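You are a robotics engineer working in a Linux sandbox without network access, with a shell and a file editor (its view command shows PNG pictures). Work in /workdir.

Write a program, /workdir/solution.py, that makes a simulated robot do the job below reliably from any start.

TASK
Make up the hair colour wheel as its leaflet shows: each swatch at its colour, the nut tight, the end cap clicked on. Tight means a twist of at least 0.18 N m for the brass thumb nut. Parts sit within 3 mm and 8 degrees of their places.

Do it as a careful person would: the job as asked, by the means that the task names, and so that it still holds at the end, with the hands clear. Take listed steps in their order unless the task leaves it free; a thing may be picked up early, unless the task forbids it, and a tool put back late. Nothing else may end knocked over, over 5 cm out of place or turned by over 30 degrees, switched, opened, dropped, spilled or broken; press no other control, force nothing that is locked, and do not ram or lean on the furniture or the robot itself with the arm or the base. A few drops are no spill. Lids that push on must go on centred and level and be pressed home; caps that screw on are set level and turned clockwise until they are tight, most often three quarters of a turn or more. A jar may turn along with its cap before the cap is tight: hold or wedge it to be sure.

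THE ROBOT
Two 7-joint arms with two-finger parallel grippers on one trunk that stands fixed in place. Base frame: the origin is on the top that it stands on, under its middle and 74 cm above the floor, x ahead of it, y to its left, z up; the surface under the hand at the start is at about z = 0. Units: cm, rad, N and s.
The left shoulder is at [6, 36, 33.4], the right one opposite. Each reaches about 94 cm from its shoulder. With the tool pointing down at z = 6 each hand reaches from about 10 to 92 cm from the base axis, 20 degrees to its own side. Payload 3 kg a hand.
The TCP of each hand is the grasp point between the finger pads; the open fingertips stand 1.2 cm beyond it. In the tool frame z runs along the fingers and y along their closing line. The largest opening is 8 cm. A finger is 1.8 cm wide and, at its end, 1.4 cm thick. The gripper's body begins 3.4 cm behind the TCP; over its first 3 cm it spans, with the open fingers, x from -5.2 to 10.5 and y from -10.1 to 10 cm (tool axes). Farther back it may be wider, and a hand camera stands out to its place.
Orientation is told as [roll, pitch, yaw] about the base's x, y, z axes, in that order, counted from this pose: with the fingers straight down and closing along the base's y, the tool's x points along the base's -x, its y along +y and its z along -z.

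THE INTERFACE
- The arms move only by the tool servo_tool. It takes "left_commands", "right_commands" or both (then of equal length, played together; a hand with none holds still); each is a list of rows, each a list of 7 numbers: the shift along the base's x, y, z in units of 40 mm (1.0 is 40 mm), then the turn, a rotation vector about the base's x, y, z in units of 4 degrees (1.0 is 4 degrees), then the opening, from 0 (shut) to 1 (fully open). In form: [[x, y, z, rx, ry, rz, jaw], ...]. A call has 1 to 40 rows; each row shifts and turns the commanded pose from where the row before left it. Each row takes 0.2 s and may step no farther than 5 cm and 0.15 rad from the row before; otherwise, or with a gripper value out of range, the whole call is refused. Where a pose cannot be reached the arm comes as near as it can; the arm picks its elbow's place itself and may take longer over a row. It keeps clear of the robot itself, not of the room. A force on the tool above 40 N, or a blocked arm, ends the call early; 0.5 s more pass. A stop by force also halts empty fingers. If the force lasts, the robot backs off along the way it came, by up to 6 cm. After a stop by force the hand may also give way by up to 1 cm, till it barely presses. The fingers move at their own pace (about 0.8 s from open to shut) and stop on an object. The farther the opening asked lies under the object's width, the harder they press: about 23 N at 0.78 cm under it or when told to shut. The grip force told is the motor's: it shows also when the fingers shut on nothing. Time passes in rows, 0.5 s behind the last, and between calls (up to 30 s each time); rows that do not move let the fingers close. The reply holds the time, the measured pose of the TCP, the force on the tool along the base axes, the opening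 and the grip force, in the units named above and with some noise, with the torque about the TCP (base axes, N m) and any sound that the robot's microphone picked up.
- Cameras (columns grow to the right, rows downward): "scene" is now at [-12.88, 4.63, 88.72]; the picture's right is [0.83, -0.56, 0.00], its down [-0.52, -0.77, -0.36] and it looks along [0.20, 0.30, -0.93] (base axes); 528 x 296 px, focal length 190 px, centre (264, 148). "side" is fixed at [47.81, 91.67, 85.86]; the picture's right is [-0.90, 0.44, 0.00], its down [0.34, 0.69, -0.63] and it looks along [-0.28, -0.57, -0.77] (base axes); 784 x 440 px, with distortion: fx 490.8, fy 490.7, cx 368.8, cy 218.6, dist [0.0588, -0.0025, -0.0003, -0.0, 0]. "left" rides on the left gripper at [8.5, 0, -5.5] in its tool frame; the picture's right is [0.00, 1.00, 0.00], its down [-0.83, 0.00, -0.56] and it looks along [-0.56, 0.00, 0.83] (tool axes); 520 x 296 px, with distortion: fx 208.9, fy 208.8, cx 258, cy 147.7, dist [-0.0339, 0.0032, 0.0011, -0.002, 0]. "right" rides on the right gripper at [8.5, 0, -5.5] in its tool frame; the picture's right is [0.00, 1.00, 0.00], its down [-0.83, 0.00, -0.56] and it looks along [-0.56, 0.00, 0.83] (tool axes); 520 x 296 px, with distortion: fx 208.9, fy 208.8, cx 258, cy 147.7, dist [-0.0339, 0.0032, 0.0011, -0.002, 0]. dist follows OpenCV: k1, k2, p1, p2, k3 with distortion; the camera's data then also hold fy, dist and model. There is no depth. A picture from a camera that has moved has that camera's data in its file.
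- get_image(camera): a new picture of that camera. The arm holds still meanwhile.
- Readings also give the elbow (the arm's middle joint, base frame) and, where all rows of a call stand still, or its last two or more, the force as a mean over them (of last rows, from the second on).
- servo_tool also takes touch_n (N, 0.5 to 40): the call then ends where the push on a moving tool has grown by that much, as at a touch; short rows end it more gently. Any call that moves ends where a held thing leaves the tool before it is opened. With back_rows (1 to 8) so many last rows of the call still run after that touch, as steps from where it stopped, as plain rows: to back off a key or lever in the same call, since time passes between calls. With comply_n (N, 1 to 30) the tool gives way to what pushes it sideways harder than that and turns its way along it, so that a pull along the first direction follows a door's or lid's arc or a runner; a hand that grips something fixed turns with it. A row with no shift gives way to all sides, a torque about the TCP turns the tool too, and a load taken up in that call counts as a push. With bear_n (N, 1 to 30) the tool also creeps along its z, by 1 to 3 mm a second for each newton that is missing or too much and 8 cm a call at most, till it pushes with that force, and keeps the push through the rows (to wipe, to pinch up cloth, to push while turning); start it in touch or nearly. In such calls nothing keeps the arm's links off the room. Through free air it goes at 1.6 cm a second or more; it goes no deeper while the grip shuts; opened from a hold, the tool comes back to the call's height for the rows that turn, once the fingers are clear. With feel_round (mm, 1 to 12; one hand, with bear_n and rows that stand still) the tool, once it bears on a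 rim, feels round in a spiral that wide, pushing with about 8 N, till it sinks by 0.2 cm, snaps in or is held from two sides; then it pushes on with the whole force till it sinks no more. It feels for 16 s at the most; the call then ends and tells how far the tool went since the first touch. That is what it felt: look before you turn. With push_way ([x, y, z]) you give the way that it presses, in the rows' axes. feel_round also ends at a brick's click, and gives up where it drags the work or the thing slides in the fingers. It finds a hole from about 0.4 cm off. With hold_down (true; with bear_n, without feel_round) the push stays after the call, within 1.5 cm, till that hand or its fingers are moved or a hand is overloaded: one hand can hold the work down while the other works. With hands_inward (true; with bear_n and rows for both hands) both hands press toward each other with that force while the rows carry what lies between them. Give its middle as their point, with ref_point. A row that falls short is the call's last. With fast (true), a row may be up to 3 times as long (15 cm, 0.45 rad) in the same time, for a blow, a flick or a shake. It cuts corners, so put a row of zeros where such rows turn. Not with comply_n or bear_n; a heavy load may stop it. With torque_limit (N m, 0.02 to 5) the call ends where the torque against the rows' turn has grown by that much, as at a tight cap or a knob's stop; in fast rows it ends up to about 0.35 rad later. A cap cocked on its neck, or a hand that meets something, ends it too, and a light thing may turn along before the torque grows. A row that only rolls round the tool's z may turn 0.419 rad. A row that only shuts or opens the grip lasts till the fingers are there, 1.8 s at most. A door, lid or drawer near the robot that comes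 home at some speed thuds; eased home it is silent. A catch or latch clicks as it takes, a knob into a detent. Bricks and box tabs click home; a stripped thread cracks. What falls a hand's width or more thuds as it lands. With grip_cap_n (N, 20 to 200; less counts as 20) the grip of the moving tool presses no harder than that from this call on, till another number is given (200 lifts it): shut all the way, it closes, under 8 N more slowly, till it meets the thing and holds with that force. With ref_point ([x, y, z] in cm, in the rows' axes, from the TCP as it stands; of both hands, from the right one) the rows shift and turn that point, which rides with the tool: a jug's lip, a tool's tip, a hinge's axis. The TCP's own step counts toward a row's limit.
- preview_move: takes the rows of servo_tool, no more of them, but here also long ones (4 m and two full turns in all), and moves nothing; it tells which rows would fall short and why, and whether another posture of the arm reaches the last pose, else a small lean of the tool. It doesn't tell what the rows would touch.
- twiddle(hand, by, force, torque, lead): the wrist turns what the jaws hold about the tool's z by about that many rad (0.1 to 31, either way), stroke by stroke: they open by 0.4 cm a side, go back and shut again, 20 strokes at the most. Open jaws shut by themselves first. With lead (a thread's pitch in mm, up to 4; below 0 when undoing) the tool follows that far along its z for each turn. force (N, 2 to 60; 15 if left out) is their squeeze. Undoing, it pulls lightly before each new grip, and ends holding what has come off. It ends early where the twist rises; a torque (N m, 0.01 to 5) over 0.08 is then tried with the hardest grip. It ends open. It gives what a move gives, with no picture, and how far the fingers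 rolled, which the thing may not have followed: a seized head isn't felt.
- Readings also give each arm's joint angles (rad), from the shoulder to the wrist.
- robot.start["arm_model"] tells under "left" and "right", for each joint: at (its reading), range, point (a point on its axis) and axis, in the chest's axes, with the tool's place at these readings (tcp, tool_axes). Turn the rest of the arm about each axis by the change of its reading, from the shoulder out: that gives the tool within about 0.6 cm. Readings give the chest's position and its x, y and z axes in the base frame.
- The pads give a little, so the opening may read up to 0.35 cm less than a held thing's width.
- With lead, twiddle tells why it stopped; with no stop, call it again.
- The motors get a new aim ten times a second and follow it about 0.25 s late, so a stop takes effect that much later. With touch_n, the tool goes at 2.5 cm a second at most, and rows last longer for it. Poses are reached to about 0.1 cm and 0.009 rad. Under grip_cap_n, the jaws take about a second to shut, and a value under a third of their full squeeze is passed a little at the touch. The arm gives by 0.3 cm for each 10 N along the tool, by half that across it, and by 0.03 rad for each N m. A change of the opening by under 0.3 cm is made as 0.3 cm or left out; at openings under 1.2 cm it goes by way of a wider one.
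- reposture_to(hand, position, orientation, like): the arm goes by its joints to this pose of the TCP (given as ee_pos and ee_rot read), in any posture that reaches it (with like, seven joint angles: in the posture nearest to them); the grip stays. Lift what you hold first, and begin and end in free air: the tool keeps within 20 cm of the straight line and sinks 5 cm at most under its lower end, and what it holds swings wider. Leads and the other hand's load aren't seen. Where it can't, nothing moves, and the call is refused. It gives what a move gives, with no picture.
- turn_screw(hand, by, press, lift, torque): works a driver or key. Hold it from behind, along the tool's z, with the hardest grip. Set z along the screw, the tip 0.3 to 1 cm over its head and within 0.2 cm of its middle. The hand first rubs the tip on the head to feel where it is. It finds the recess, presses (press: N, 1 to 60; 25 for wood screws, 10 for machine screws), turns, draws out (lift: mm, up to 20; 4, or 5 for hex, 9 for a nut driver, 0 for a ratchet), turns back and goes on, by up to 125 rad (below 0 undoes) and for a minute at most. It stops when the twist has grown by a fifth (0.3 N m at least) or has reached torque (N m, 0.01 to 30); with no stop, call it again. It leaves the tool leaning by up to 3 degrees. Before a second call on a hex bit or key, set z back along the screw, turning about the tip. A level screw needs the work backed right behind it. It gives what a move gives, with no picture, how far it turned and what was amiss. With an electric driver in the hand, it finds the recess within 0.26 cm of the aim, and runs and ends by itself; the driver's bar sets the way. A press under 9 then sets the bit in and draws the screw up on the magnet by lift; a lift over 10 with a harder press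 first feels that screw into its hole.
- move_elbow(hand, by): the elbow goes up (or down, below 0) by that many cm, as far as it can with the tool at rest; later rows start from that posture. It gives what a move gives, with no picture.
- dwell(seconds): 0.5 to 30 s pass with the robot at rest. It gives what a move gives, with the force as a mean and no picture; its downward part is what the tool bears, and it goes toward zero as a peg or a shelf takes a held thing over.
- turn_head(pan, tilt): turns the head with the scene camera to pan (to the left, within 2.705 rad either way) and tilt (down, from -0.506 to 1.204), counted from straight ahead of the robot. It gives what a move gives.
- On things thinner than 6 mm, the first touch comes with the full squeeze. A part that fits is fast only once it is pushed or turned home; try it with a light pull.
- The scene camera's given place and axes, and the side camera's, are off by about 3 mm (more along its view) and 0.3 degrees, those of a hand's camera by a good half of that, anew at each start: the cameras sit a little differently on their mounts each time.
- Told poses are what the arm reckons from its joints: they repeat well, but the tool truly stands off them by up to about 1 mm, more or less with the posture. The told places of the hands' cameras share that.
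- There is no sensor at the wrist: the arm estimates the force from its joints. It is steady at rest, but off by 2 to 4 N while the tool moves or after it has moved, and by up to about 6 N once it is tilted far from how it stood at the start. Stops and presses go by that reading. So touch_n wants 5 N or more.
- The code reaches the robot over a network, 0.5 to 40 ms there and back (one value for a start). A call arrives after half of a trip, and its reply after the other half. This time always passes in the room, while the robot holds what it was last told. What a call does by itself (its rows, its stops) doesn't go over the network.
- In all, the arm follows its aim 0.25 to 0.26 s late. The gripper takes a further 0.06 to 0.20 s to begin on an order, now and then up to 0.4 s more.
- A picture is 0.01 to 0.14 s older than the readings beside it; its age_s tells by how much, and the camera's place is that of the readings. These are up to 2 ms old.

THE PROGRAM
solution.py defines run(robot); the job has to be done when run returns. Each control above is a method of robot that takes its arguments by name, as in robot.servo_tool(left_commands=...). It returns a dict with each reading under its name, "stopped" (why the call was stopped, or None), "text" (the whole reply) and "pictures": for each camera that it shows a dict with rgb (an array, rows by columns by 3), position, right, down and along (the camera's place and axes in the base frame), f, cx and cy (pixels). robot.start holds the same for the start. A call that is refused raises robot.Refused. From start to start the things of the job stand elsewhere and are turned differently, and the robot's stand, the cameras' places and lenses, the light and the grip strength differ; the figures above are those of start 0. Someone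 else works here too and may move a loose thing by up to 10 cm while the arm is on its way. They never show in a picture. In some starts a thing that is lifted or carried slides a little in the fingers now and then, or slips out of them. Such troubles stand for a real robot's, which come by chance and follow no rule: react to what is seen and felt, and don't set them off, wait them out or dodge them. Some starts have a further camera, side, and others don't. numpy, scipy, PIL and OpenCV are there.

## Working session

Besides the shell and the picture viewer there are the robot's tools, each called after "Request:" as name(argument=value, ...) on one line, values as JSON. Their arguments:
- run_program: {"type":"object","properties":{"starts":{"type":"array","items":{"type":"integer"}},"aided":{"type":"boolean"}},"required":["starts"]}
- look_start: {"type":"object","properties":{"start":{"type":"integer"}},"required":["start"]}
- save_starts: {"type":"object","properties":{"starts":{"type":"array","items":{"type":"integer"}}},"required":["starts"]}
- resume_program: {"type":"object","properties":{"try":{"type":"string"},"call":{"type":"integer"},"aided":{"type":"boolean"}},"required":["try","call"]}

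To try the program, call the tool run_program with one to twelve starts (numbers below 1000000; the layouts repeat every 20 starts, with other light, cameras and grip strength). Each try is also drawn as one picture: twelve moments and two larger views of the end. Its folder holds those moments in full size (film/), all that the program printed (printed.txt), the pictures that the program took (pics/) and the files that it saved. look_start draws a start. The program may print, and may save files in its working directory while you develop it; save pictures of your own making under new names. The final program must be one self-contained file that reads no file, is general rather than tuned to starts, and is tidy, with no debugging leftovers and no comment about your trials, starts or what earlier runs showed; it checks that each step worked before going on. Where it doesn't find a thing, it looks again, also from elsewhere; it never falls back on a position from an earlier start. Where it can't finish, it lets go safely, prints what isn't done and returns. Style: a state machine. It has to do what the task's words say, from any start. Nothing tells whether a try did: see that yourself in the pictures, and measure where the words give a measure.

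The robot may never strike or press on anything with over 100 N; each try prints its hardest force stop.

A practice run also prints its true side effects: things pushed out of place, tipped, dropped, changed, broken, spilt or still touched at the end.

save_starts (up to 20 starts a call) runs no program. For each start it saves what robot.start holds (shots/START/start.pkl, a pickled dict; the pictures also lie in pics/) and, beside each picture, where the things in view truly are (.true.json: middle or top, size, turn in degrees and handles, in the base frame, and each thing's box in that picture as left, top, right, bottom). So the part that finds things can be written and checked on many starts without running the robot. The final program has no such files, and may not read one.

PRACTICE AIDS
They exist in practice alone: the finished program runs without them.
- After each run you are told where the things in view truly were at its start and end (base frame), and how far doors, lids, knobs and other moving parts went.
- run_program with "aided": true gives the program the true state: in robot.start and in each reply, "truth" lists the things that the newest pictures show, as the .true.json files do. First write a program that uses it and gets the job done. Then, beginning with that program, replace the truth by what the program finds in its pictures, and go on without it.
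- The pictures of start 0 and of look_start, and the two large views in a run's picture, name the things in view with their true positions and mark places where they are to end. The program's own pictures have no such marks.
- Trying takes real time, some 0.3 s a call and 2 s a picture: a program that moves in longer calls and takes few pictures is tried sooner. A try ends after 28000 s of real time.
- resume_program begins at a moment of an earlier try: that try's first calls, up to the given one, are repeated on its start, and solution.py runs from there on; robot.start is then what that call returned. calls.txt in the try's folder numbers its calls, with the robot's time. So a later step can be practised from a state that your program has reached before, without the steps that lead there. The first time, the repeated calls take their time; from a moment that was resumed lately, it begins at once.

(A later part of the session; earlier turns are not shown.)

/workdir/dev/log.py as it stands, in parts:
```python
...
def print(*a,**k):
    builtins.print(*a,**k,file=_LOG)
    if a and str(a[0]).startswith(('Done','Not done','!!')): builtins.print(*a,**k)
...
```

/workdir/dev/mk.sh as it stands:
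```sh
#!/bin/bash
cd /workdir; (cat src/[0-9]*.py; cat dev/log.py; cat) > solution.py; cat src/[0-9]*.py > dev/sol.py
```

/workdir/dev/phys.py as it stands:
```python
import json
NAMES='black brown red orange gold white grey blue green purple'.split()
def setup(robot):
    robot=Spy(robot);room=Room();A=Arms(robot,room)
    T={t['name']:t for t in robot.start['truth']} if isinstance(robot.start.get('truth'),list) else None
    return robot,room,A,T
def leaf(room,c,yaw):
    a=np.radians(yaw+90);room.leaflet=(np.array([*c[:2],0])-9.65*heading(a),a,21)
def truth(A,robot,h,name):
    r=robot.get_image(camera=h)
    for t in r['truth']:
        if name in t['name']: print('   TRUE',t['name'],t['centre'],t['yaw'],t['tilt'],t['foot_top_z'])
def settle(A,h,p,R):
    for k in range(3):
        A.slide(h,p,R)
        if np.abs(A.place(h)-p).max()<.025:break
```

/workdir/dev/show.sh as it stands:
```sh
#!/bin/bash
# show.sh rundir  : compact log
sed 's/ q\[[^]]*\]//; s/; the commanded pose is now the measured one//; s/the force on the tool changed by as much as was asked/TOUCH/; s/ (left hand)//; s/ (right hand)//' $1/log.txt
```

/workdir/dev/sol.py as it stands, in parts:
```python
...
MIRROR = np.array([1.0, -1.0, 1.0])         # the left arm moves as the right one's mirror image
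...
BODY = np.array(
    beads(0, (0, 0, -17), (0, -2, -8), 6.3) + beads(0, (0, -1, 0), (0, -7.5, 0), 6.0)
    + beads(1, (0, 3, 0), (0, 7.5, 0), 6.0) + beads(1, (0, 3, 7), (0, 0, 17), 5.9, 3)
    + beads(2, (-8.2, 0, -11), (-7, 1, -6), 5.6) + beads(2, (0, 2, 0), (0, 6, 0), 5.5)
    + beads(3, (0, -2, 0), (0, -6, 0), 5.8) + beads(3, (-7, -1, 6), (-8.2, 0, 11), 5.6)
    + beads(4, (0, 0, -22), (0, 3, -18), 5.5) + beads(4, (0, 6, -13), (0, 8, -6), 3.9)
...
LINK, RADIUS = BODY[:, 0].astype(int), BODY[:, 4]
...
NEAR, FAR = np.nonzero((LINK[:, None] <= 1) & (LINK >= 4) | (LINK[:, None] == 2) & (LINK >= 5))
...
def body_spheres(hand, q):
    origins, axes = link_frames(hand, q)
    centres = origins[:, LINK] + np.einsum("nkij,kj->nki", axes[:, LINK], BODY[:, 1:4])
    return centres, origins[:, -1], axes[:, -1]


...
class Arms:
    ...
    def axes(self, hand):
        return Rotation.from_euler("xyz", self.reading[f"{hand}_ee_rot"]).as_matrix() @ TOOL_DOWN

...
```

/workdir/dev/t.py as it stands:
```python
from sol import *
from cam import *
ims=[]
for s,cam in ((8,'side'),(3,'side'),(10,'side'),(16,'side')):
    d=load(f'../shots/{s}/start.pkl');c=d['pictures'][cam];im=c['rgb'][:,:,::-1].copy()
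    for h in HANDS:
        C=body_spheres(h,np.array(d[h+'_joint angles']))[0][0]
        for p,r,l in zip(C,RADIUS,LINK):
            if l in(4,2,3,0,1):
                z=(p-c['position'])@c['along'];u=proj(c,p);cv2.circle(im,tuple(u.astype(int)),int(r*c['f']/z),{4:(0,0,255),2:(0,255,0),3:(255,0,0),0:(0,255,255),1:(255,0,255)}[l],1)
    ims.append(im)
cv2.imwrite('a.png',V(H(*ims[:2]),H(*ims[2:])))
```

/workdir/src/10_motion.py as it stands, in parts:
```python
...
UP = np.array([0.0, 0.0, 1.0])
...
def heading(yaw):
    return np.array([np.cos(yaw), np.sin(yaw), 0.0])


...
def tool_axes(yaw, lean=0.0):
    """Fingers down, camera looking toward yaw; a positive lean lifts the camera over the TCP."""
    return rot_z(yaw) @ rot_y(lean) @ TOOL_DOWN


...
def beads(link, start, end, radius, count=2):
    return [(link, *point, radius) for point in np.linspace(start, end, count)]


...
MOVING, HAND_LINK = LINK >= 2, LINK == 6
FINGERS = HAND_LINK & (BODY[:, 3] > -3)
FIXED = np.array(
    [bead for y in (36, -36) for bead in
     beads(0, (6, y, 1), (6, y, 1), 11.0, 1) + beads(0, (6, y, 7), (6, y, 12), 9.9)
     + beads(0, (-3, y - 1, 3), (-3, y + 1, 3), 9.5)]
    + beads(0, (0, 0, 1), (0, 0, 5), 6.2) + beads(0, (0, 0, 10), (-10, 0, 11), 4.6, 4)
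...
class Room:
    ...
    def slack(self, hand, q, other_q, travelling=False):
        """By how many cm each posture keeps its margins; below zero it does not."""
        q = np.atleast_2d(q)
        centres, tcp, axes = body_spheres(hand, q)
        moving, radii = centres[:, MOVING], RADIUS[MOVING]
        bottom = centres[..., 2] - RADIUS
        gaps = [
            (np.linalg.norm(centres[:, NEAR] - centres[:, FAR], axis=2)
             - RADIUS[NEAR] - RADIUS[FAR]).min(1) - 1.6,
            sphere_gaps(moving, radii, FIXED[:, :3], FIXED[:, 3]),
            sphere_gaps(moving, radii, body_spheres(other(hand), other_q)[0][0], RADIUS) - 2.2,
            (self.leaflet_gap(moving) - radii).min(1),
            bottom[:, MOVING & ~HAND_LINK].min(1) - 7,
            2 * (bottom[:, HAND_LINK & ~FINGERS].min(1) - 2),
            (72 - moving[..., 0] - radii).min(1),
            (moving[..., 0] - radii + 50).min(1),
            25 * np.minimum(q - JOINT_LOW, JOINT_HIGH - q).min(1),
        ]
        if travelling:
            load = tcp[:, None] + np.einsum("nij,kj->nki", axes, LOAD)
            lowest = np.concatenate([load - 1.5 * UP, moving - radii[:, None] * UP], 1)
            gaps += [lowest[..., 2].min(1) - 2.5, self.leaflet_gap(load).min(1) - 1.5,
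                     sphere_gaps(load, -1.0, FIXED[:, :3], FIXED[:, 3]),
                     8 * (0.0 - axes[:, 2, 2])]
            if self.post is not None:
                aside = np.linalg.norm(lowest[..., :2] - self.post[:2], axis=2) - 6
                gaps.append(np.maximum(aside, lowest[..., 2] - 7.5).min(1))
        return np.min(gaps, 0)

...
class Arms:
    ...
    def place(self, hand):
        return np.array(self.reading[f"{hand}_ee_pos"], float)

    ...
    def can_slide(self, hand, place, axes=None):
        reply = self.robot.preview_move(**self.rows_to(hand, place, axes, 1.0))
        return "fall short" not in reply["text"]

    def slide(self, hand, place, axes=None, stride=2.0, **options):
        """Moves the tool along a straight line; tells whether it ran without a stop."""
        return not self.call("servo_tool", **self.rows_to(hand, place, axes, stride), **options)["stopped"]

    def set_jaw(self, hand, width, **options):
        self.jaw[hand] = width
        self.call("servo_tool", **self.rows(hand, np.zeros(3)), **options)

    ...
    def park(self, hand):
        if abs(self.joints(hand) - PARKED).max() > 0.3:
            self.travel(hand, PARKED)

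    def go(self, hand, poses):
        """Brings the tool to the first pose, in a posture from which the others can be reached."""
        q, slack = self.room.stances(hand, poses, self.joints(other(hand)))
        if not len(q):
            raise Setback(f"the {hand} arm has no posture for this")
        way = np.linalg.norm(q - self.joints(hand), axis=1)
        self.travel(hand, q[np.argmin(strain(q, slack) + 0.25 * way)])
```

View /workdir/dev/a.png

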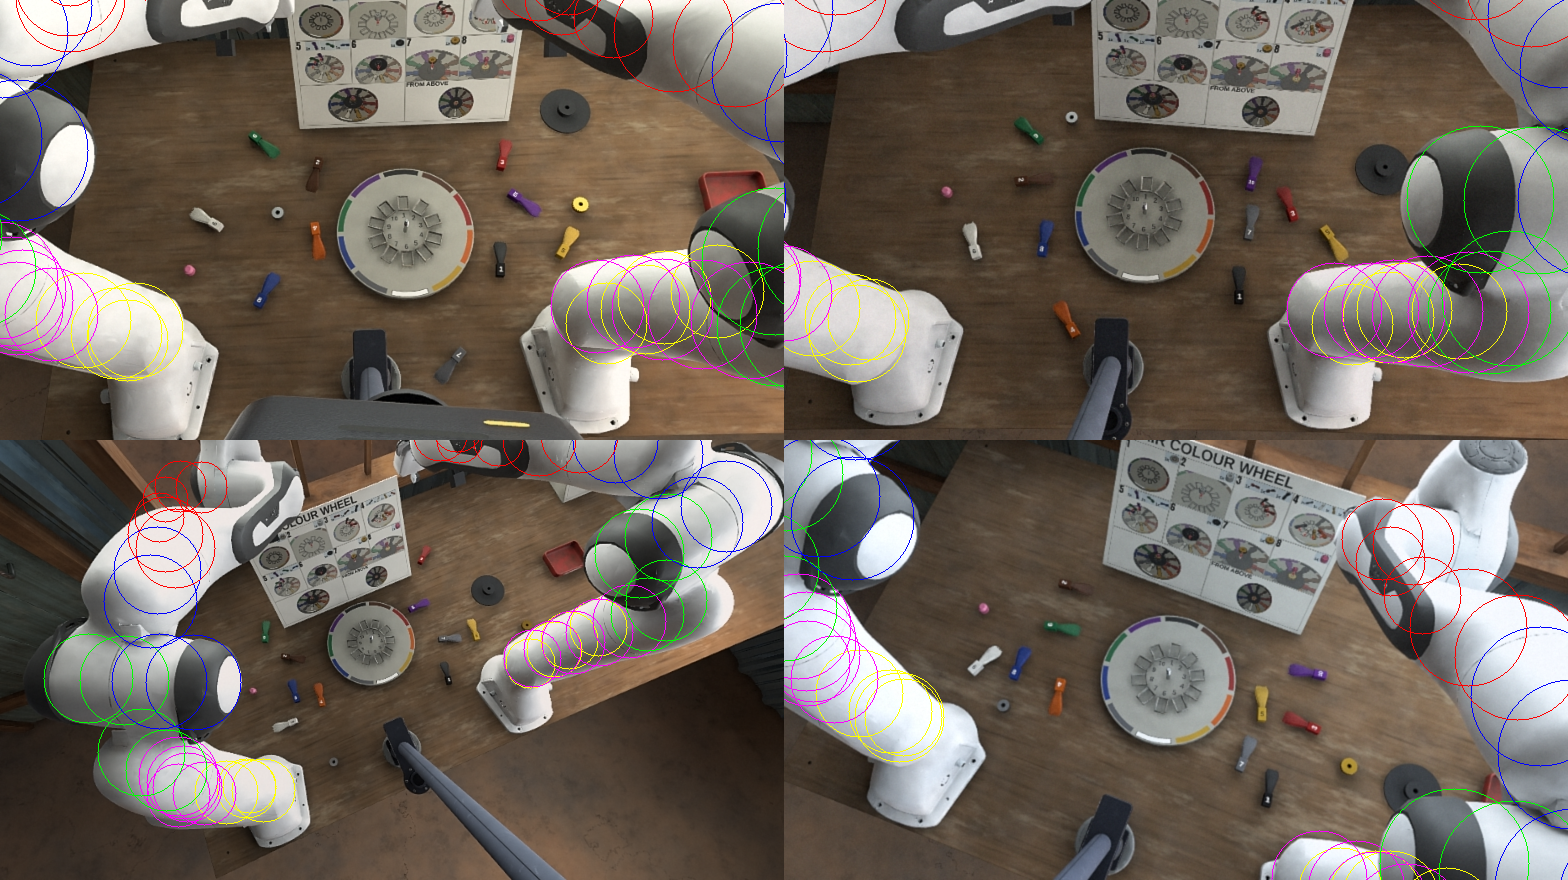

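```bash
cd /workdir; python3 - <<'E'
s=open('/workdir/src/10_motion.py').read()
s=s.replace('''    centres = origins[:, LINK] + np.einsum("nkij,kj->nki", axes[:, LINK], BODY[:, 1:4])''','''    offsets = BODY[:, 1:4] * (MIRROR if hand == "left" else 1)
    centres = origins[:, LINK] + np.einsum("nkij,kj->nki", axes[:, LINK], offsets)''')
open('/workdir/src/10_motion.py','w').write(s)
E
echo | dev/mk.sh; cd dev; python3 t.py; python3 -c "
import cv2;im=cv2.imread('a.png');cv2.imwrite('a.png',cv2.resize(im[440:,:],None,fx=.9,fy=.9))"; cat > t2.py <<'E'
from sol import *
def show(h,q,ok):
    q=np.array(q);C=body_spheres(h,q)[0][0]
    g=np.linalg.norm(C[NEAR]-C[FAR],axis=1)-RADIUS[NEAR]-RADIUS[FAR];k=g.argmin()
    print(h,ok,q.round(2),g[k].round(1),BODY[NEAR[k]].round(1),BODY[FAR[k]].round(1))
for q,ok in (([-1.14,0.66,1.47,2.84,-1.29,0.69,-0.93],0),([-1.11,0.45,1.48,2.86,-1.12,0.51,-1.03],0),([-1.1,0.33,1.5,2.88,-0.97,0.4,-1.12],0),([-1.11,0.24,1.54,2.9,-0.83,0.34,-1.22],.5),([-1.13,0.18,1.6,2.91,-0.69,0.3,-1.32],1),([-1.4,0.8,1.9,2.9,-1.0,0.9,-1.1],1),([-0.72,-0.2,1.57,2.91,0.72,0.3,-2.29],1),([-1.2,1.1,1.6,2.8,-1.4,1.6,-2.0],.5),([-1.1,0.3,1.3,2.8,-0.9,0.5,-1.1],1)): show('left',q,ok)
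for q in np.linspace([0.9,0.3,-1.3,2.7,-2.4,-0.5,-0.3],[0.78,0.07,-0.45,2.69,-1.0,0.18,-0.44],7): show('right',q,'path')
E
python3 t2.py
```

```text
left 0 [-1.14  0.66  1.47  2.84 -1.29  0.69 -0.93] 1.2 [1.  0.  7.5 0.  6. ] [ 4.   0.   8.  -6.   3.9]
left 0 [-1.11  0.45  1.48  2.86 -1.12  0.51 -1.03] 1.3 [1.  0.  7.5 0.  6. ] [ 4.   0.   8.  -6.   3.9]
left 0 [-1.1   0.33  1.5   2.88 -0.97  0.4  -1.12] 1.6 [1.  0.  7.5 0.  6. ] [ 4.   0.   8.  -6.   3.9]
left 0.5 [-1.11  0.24  1.54  2.9  -0.83  0.34 -1.22] 2.1 [1.  0.  7.5 0.  6. ] [ 4.   0.   8.  -6.   3.9]
left 1 [-1.13  0.18  1.6   2.91 -0.69  0.3  -1.32] 3.1 [1.  0.  7.5 0.  6. ] [ 4.   0.   8.  -6.   3.9]
left 1 [-1.4  0.8  1.9  2.9 -1.   0.9 -1.1] 2.5 [1.  0.  7.5 0.  6. ] [ 4.   0.   8.  -6.   3.9]
left 1 [-0.72 -0.2   1.57  2.91  0.72  0.3  -2.29] 6.6 [1.  0.  7.5 0.  6. ] [5.  0.  0.  0.  5.4]
left 0.5 [-1.2  1.1  1.6  2.8 -1.4  1.6 -2. ] 2.2 [1.  0.  7.5 0.  6. ] [ 4.   0.   8.  -6.   3.9]
left 1 [-1.1  0.3  1.3  2.8 -0.9  0.5 -1.1] 4.3 [1.  0.  7.5 0.  6. ] [ 4.   0.   8.  -6.   3.9]
right path [ 0.9  0.3 -1.3  2.7 -2.4 -0.5 -0.3] 8.3 [ 0.   0.  -7.5  0.   6. ] [ 4.   0.   8.  -6.   3.9]
right path [ 0.88  0.26 -1.16  2.7  -2.17 -0.39 -0.32] 7.2 [ 0.   0.  -7.5  0.   6. ] [ 4.   0.   8.  -6.   3.9]
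right path [ 0.86  0.22 -1.02  2.7  -1.93 -0.27 -0.35] 6.9 [ 0.   0.  -7.5  0.   6. ] [ 4.   0.   8.  -6.   3.9]
right path [ 0.84  0.18 -0.88  2.7  -1.7  -0.16 -0.37] 7.5 [ 0.   0.  -7.5  0.   6. ] [ 4.   0.   8.  -6.   3.9]
right path [ 0.82  0.15 -0.73  2.69 -1.47 -0.05 -0.39] 8.9 [ 0.   0.  -7.5  0.   6. ] [ 4.   0.   8.  -6.   3.9]
right path [ 0.8   0.11 -0.59  2.69 -1.23  0.07 -0.42] 10.7 [ 1.   0.   0.  17.   5.9] [  4.    0.    3.  -18.    5.5]
right path [ 0.78  0.07 -0.45  2.69 -1.    0.18 -0.44] 11.0 [ 1.   0.   0.  17.   5.9] [  4.    0.    3.  -18.    5.5]
```

View /workdir/dev/a.png

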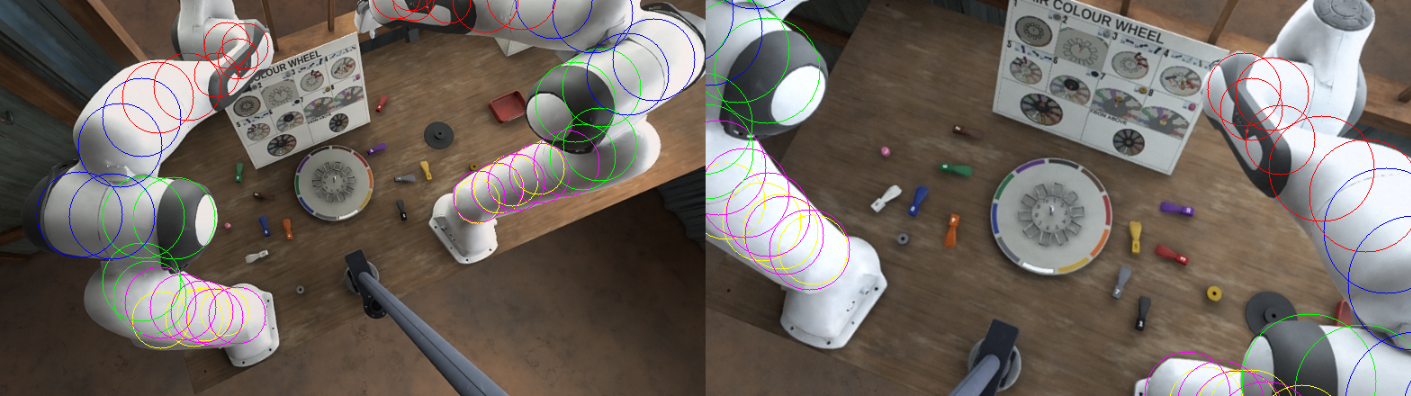

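```bash
cd /workdir; python3 - <<'E'
s=open('/workdir/src/10_motion.py').read()
s=s.replace("- RADIUS[NEAR] - RADIUS[FAR]).min(1) - 1.6,","- RADIUS[NEAR] - RADIUS[FAR]).min(1) - 2.1,")
s=s.replace('''    [bead for y in (36, -36) for bead in
     beads(0, (6, y, 1), (6, y, 1), 11.0, 1) + beads(0, (6, y, 7), (6, y, 12), 9.9)
     + beads(0, (-3, y - 1, 3), (-3, y + 1, 3), 9.5)]''','''    [bead for y in (35.3, -35.3) for bead in
     beads(0, (6, y, 0), (6, y, 6), 10.0) + beads(0, (6, y, 12), (6, y, 12), 9.4, 1)
     + beads(0, (-3, y - 1, 3), (-3, y + 1, 3), 9.5)]''')
open('/workdir/src/10_motion.py','w').write(s)
E
(cat dev/phys.py; cat <<'E'
def run(robot):
    robot,room,A,T=setup(robot)
    W=T['colour wheel base'];c=np.array([*W['centre'][:2],0]);room.post=c;L=T['wheel leaflet'];leaf(room,L['centre'],L['yaw'])
    A.park('right');A.park('left');h='left';A.set_jaw(h,0)
    for lean in (58,45,-32):
        R=tool_axes(np.pi*(lean>0)+.6,np.radians(lean));p=np.array([42,72,8.])
        A.go(h,[(p,R)]);A.slide(h,p-3.5*UP,R,touch_n=6);A.slide(h,p-7.2*UP,R,stride=.1,touch_n=6);print('>> lean',lean,A.place(h));A.slide(h,p,R)
    t=T['orange hair swatch'];a=np.radians(t['yaw']+90);hd=np.array([*t['centre'][:2],0])-2.2*heading(a)
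    ped=np.array([6,36,0.]);az=np.arctan2(*(hd-ped)[1::-1]);R=tool_axes(az+np.pi,np.radians(55));p=hd+.6*heading(az)+3.0*UP
    A.go(h,[(p+5*heading(az)+4*UP,R)]);truth(A,robot,h,'orange')
    print('can',A.can_slide(h,p+1*UP,R));A.slide(h,p+1*UP,R);truth(A,robot,h,'orange');A.slide(h,p-.5*UP,R,stride=.1,touch_n=6);truth(A,robot,h,'orange')
    A.slide(h,A.place(h)+6*heading(az),R,stride=.5,bear_n=5,push_way=[0,0,-1]);truth(A,robot,h,'orange');A.slide(h,A.place(h)+5*UP,R);truth(A,robot,h,'orange')
E
) | dev/mk.sh; python3 -c "import ast;ast.parse(open('/workdir/solution.py').read())"
```

```text
(no output)
```

Request:
run_program(starts=[6], aided=true)

```text
start 6: the program crashed; ended at 55 s after 20 calls; force stops 0; side effects: none; picture: runs/023_start6/film.png
truly, at the start (base frame, cm): colour wheel base middle [23.3, 18.2, 3.6], turned -89.0 degrees; black hair swatch middle [21.8, -0.1, 0.8], turned -112.0 degrees; brown hair swatch middle [33.1, 38.0, 0.8], turned -18.0 degrees; red hair swatch middle [45.3, -8.7, 0.8], turned -114.0 degrees; orange hair swatch middle [17.5, 38.4, 0.8], turned 6.0 degrees; gold hair swatch middle [27.8, -16.4, 0.8], turned 27.0 degrees; white hair swatch middle [22.6, 50.5, 0.8], turned -107.0 degrees; grey hair swatch middle [13.1, -1.1, 0.8], turned 125.0 degrees; blue hair swatch middle [23.2, 39.4, 0.8], turned -155.0 degrees; green hair swatch middle [36.1, 49.4, 0.8], turned 113.0 degrees; purple hair swatch middle [33.5, 0.5, 0.8], turned -113.0 degrees; spacer sleeve middle [14.2, 45.9, 0.8], turned -32.0 degrees; clamp disc middle [47.0, -20.4, 0.8], turned -24.0 degrees; brass thumb nut middle [8.0, -21.2, 0.7], turned 138.0 degrees; pink end cap middle [43.9, 51.0, 0.9], turned 164.0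 degrees; wheel leaflet middle [52.2, 17.5, 13.3], turned -85.0 degrees
truly, at the end (base frame, cm): colour wheel base middle [23.3, 18.2, 3.6], turned -89.0 degrees; black hair swatch middle [21.8, -0.1, 0.8], turned -112.0 degrees; brown hair swatch middle [33.1, 38.0, 0.8], turned -18.0 degrees; red hair swatch middle [45.3, -8.7, 0.8], turned -114.0 degrees; orange hair swatch middle [17.5, 38.4, 0.8], turned 6.0 degrees; gold hair swatch middle [27.8, -16.4, 0.8], turned 27.0 degrees; white hair swatch middle [22.6, 50.5, 0.8], turned -107.0 degrees; grey hair swatch middle [13.1, -1.1, 0.8], turned 125.0 degrees; blue hair swatch middle [23.2, 39.4, 0.8], turned -155.0 degrees; green hair swatch middle [36.1, 49.4, 0.8], turned 113.0 degrees; purple hair swatch middle [33.5, 0.5, 0.8], turned -113.0 degrees; spacer sleeve middle [14.2, 45.9, 0.8], turned -32.0 degrees; clamp disc middle [47.0, -20.4, 0.8], turned -24.0 degrees; brass thumb nut middle [8.0, -21.2, 0.7], turned 138.0 degrees; pink end cap middle [43.9, 51.0, 0.9], turned 164.0 degrees
Traceback (most recent call last):
  File "solution.py", line 684, in run
    A.go(h,[(p+5*heading(az)+4*UP,R)]);truth(A,robot,h,'orange')
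    ~~~~^^^^^^^^^^^^^^^^^^^^^^^^^^^^^^
  File "solution.py", line 407, in go
    raise Setback(f"the {hand} arm has no posture for this")
<run_path>.Setback: the left arm has no posture for this
```

```bash
cd /workdir; dev/show.sh runs/023* | sed "s/it found no way.*//; s/ T\[[^]]*\]//" | grep -v 'pic \|repos l\|repos r' | cut -c1-330
```

```text
  #5 t12.0 servo l  p[-1.22,91.63,39.74] r[0.0,-0.002,1.599] F[0.7,0.2,0.3] g0.0 
  #8 t19.2 servo l {'touch_n': 6} p[41.93,72.01,4.52] r[0.0,1.006,-2.541] F[2.9,-0.6,-0.6] g0.0 
  #9 t25.4 servo l {'touch_n': 6} p[41.85,72.13,2.02] r[0.005,1.007,-2.543] F[1.9,-0.8,0.6] g0.0 stopped in row 28: TOUCH; the commanded pose now lies on the row's line,as far along as the tool got
>> lean 58 [41.85 72.13  2.02]
  #10 t26.6 servo l  p[42.09,71.88,8.0] r[-0.004,1.017,-2.541] F[1.7,0.4,-1.7] g0.0 
  #13 t30.6 servo l {'touch_n': 6} p[42.08,72.0,4.51] r[0.003,0.789,-2.538] F[1.9,-0.8,0.2] g0.0 
  #14 t37.8 servo l {'touch_n': 6} p[42.07,71.96,1.52] r[-0.005,0.782,-2.543] F[1.3,-0.3,0.0] g0.0 stopped in row 34: TOUCH; the commanded pose now lies on the row's line,as far along as the tool got
>> lean 45 [42.07 71.96  1.52]
  #15 t39.1 servo l  p[41.96,72.05,7.93] r[0.001,0.787,-2.538] F[2.8,-0.8,-1.6] g0.0 
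  #18 t46.4 servo l {'touch_n': 6} p[41.93,72.08,4.52] r[-0.003,-0.553,0.604] F[1.1,-0.7,0.1] g0.0 
  #19 t53.8 servo l {'touch_n': 6} p[42.02,72.07,1.56] r[0.003,-0.559,0.6] F[1.2,-0.4,1.5] g0.0 stopped in row 34: TOUCH; the commanded pose now lies on the row's line,as far along as the tool got
>> lean -32 [42.02 72.07  1.56]
  #20 t55.1 servo l  p[41.97,71.97,7.98] r[-0.004,-0.557,0.595] F[2.0,-0.6,-0.7] g0.0 
```

```bash
cd /workdir; python3 - <<'E'
s=open('/workdir/src/10_motion.py').read()
s=s.replace("""            2 * (bottom[:, HAND_LINK & ~FINGERS].min(1) - 2),
""","""            4 * ((tcp[:, 2:] + axes[:, 2] @ HULL.T).min(1) - 0.3),
""").replace("bottom[:, MOVING & ~HAND_LINK].min(1) - 7,","bottom[:, MOVING & ~HAND_LINK].min(1) - 4,")
s=s.replace("FINGERS = HAND_LINK & (BODY[:, 3] > -3)\n","""HULL = np.array([(x, y, -3.4) for x in (-1.9, 1.9) for y in np.linspace(-10, 10, 11)]
                + [(x, y, z) for x, z in ((-5.2, -4.5), (10.6, -4.7)) for y in (-2, 0, 2)])
""")
open('/workdir/src/10_motion.py','w').write(s)
E
(cat dev/phys.py; cat <<'E'
def run(robot):
    robot,room,A,T=setup(robot)
    W=T['colour wheel base'];c=np.array([*W['centre'][:2],0]);room.post=c;L=T['wheel leaflet'];leaf(room,L['centre'],L['yaw'])
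    A.park('right');A.park('left');h='left';A.set_jaw(h,0)
    for name,key in (('orange hair swatch','orange'),('spacer sleeve','sleeve')):
        t=T[name];a=np.radians(t['yaw']+90);hd=np.array([*t['centre'][:2],0])-2.2*heading(a)*('sw' in name)
        ped=np.array([6,36,0.]);az=np.arctan2(*(hd-ped)[1::-1]);R=tool_axes(az+np.pi,np.radians(52));p=hd+.6*heading(az)+3.05*UP
        A.go(h,[(p+5*heading(az)+4*UP,R)]);truth(A,robot,h,key)
        print('can',A.can_slide(h,p+1*UP,R));A.slide(h,p+.8*UP,R,touch_n=6);truth(A,robot,h,key);A.slide(h,p-.5*UP,R,stride=.1,touch_n=6);truth(A,robot,h,key)
        A.slide(h,A.place(h)+4*heading(az),R,stride=.3,bear_n=5,push_way=[0,0,-1]);truth(A,robot,h,key);A.slide(h,A.place(h)+5*UP+3*heading(az),R);truth(A,robot,h,key)
E
) | dev/mk.sh; python3 -c "import ast;ast.parse(open('/workdir/solution.py').read())"
```

```text
(no output)
```

Request:
run_program(starts=[6], aided=true)

```text
start 6: the program crashed; ended at 11 s after 5 calls; force stops 0; side effects: none; picture: runs/024_start6/film.png
truly, at the start (base frame, cm): colour wheel base middle [23.3, 18.2, 3.6], turned -89.0 degrees; black hair swatch middle [21.8, -0.1, 0.8], turned -112.0 degrees; brown hair swatch middle [33.1, 38.0, 0.8], turned -18.0 degrees; red hair swatch middle [45.3, -8.7, 0.8], turned -114.0 degrees; orange hair swatch middle [17.5, 38.4, 0.8], turned 6.0 degrees; gold hair swatch middle [27.8, -16.4, 0.8], turned 27.0 degrees; white hair swatch middle [22.6, 50.5, 0.8], turned -107.0 degrees; grey hair swatch middle [13.1, -1.1, 0.8], turned 125.0 degrees; blue hair swatch middle [23.2, 39.4, 0.8], turned -155.0 degrees; green hair swatch middle [36.1, 49.4, 0.8], turned 113.0 degrees; purple hair swatch middle [33.5, 0.5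, 0.8], turned -113.0 degrees; spacer sleeve middle [14.2, 45.9, 0.8], turned -32.0 degrees; clamp disc middle [47.0, -20.4, 0.8], turned -24.0 degrees; brass thumb nut middle [8.0, -21.2, 0.7], turned 138.0 degrees; pink end cap middle [43.9, 51.0, 0.9], turned 164.0 degrees; wheel leaflet middle [52.2, 17.5, 13.3], turned -85.0 degrees
truly, at the end (base frame, cm): colour wheel base middle [23.3, 18.2, 3.6], turned -89.0 degrees; black hair swatch middle [21.8, -0.1, 0.8], turned -112.0 degrees; brown hair swatch middle [33.1, 38.0, 0.8], turned -18.0 degrees; red hair swatch middle [45.3, -8.7, 0.8], turned -114.0 degrees; orange hair swatch middle [17.5, 38.4, 0.8], turned 6.0 degrees; gold hair swatch middle [27.8, -16.4, 0.8], turned 27.0 degrees; white hair swatch middle [22.6, 50.5, 0.8], turned -107.0 degrees; grey hair swatch middle [13.1, -1.1, 0.8], turned 125.0 degrees; blue hair swatch middle [23.2, 39.4, 0.8], turned -155.0 degrees; green hair swatch middle [36.1, 49.4, 0.8], turned 113.0 degrees; purple hair swatch middle [33.5, 0.5, 0.8], turned -113.0 degrees; spacer sleeve middle [14.2, 45.9, 0.8], turned -32.0 degrees; clamp disc middle [47.0, -20.4, 0.8], turned -24.0 degrees; brass thumb nut middle [8.0, -21.2, 0.7], turned 138.0 degrees; pink end cap middle [43.9, 51.0, 0.9], turned 164.0 degrees
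Traceback (most recent call last):
  File "solution.py", line 683, in run
    A.go(h,[(p+5*heading(az)+4*UP,R)]);truth(A,robot,h,key)
    ~~~~^^^^^^^^^^^^^^^^^^^^^^^^^^^^^^
  File "solution.py", line 408, in go
    raise Setback(f"the {hand} arm has no posture for this")
<run_path>.Setback: the left arm has no posture for this
```

```bash
cd /workdir; dev/show.sh runs/024* | sed "s/it found no way.*//; s/ T\[[^]]*\]//" | grep -v 'pic \|repos r' | tail -n +3| cut -c1-330
```

```text
(no output)
```

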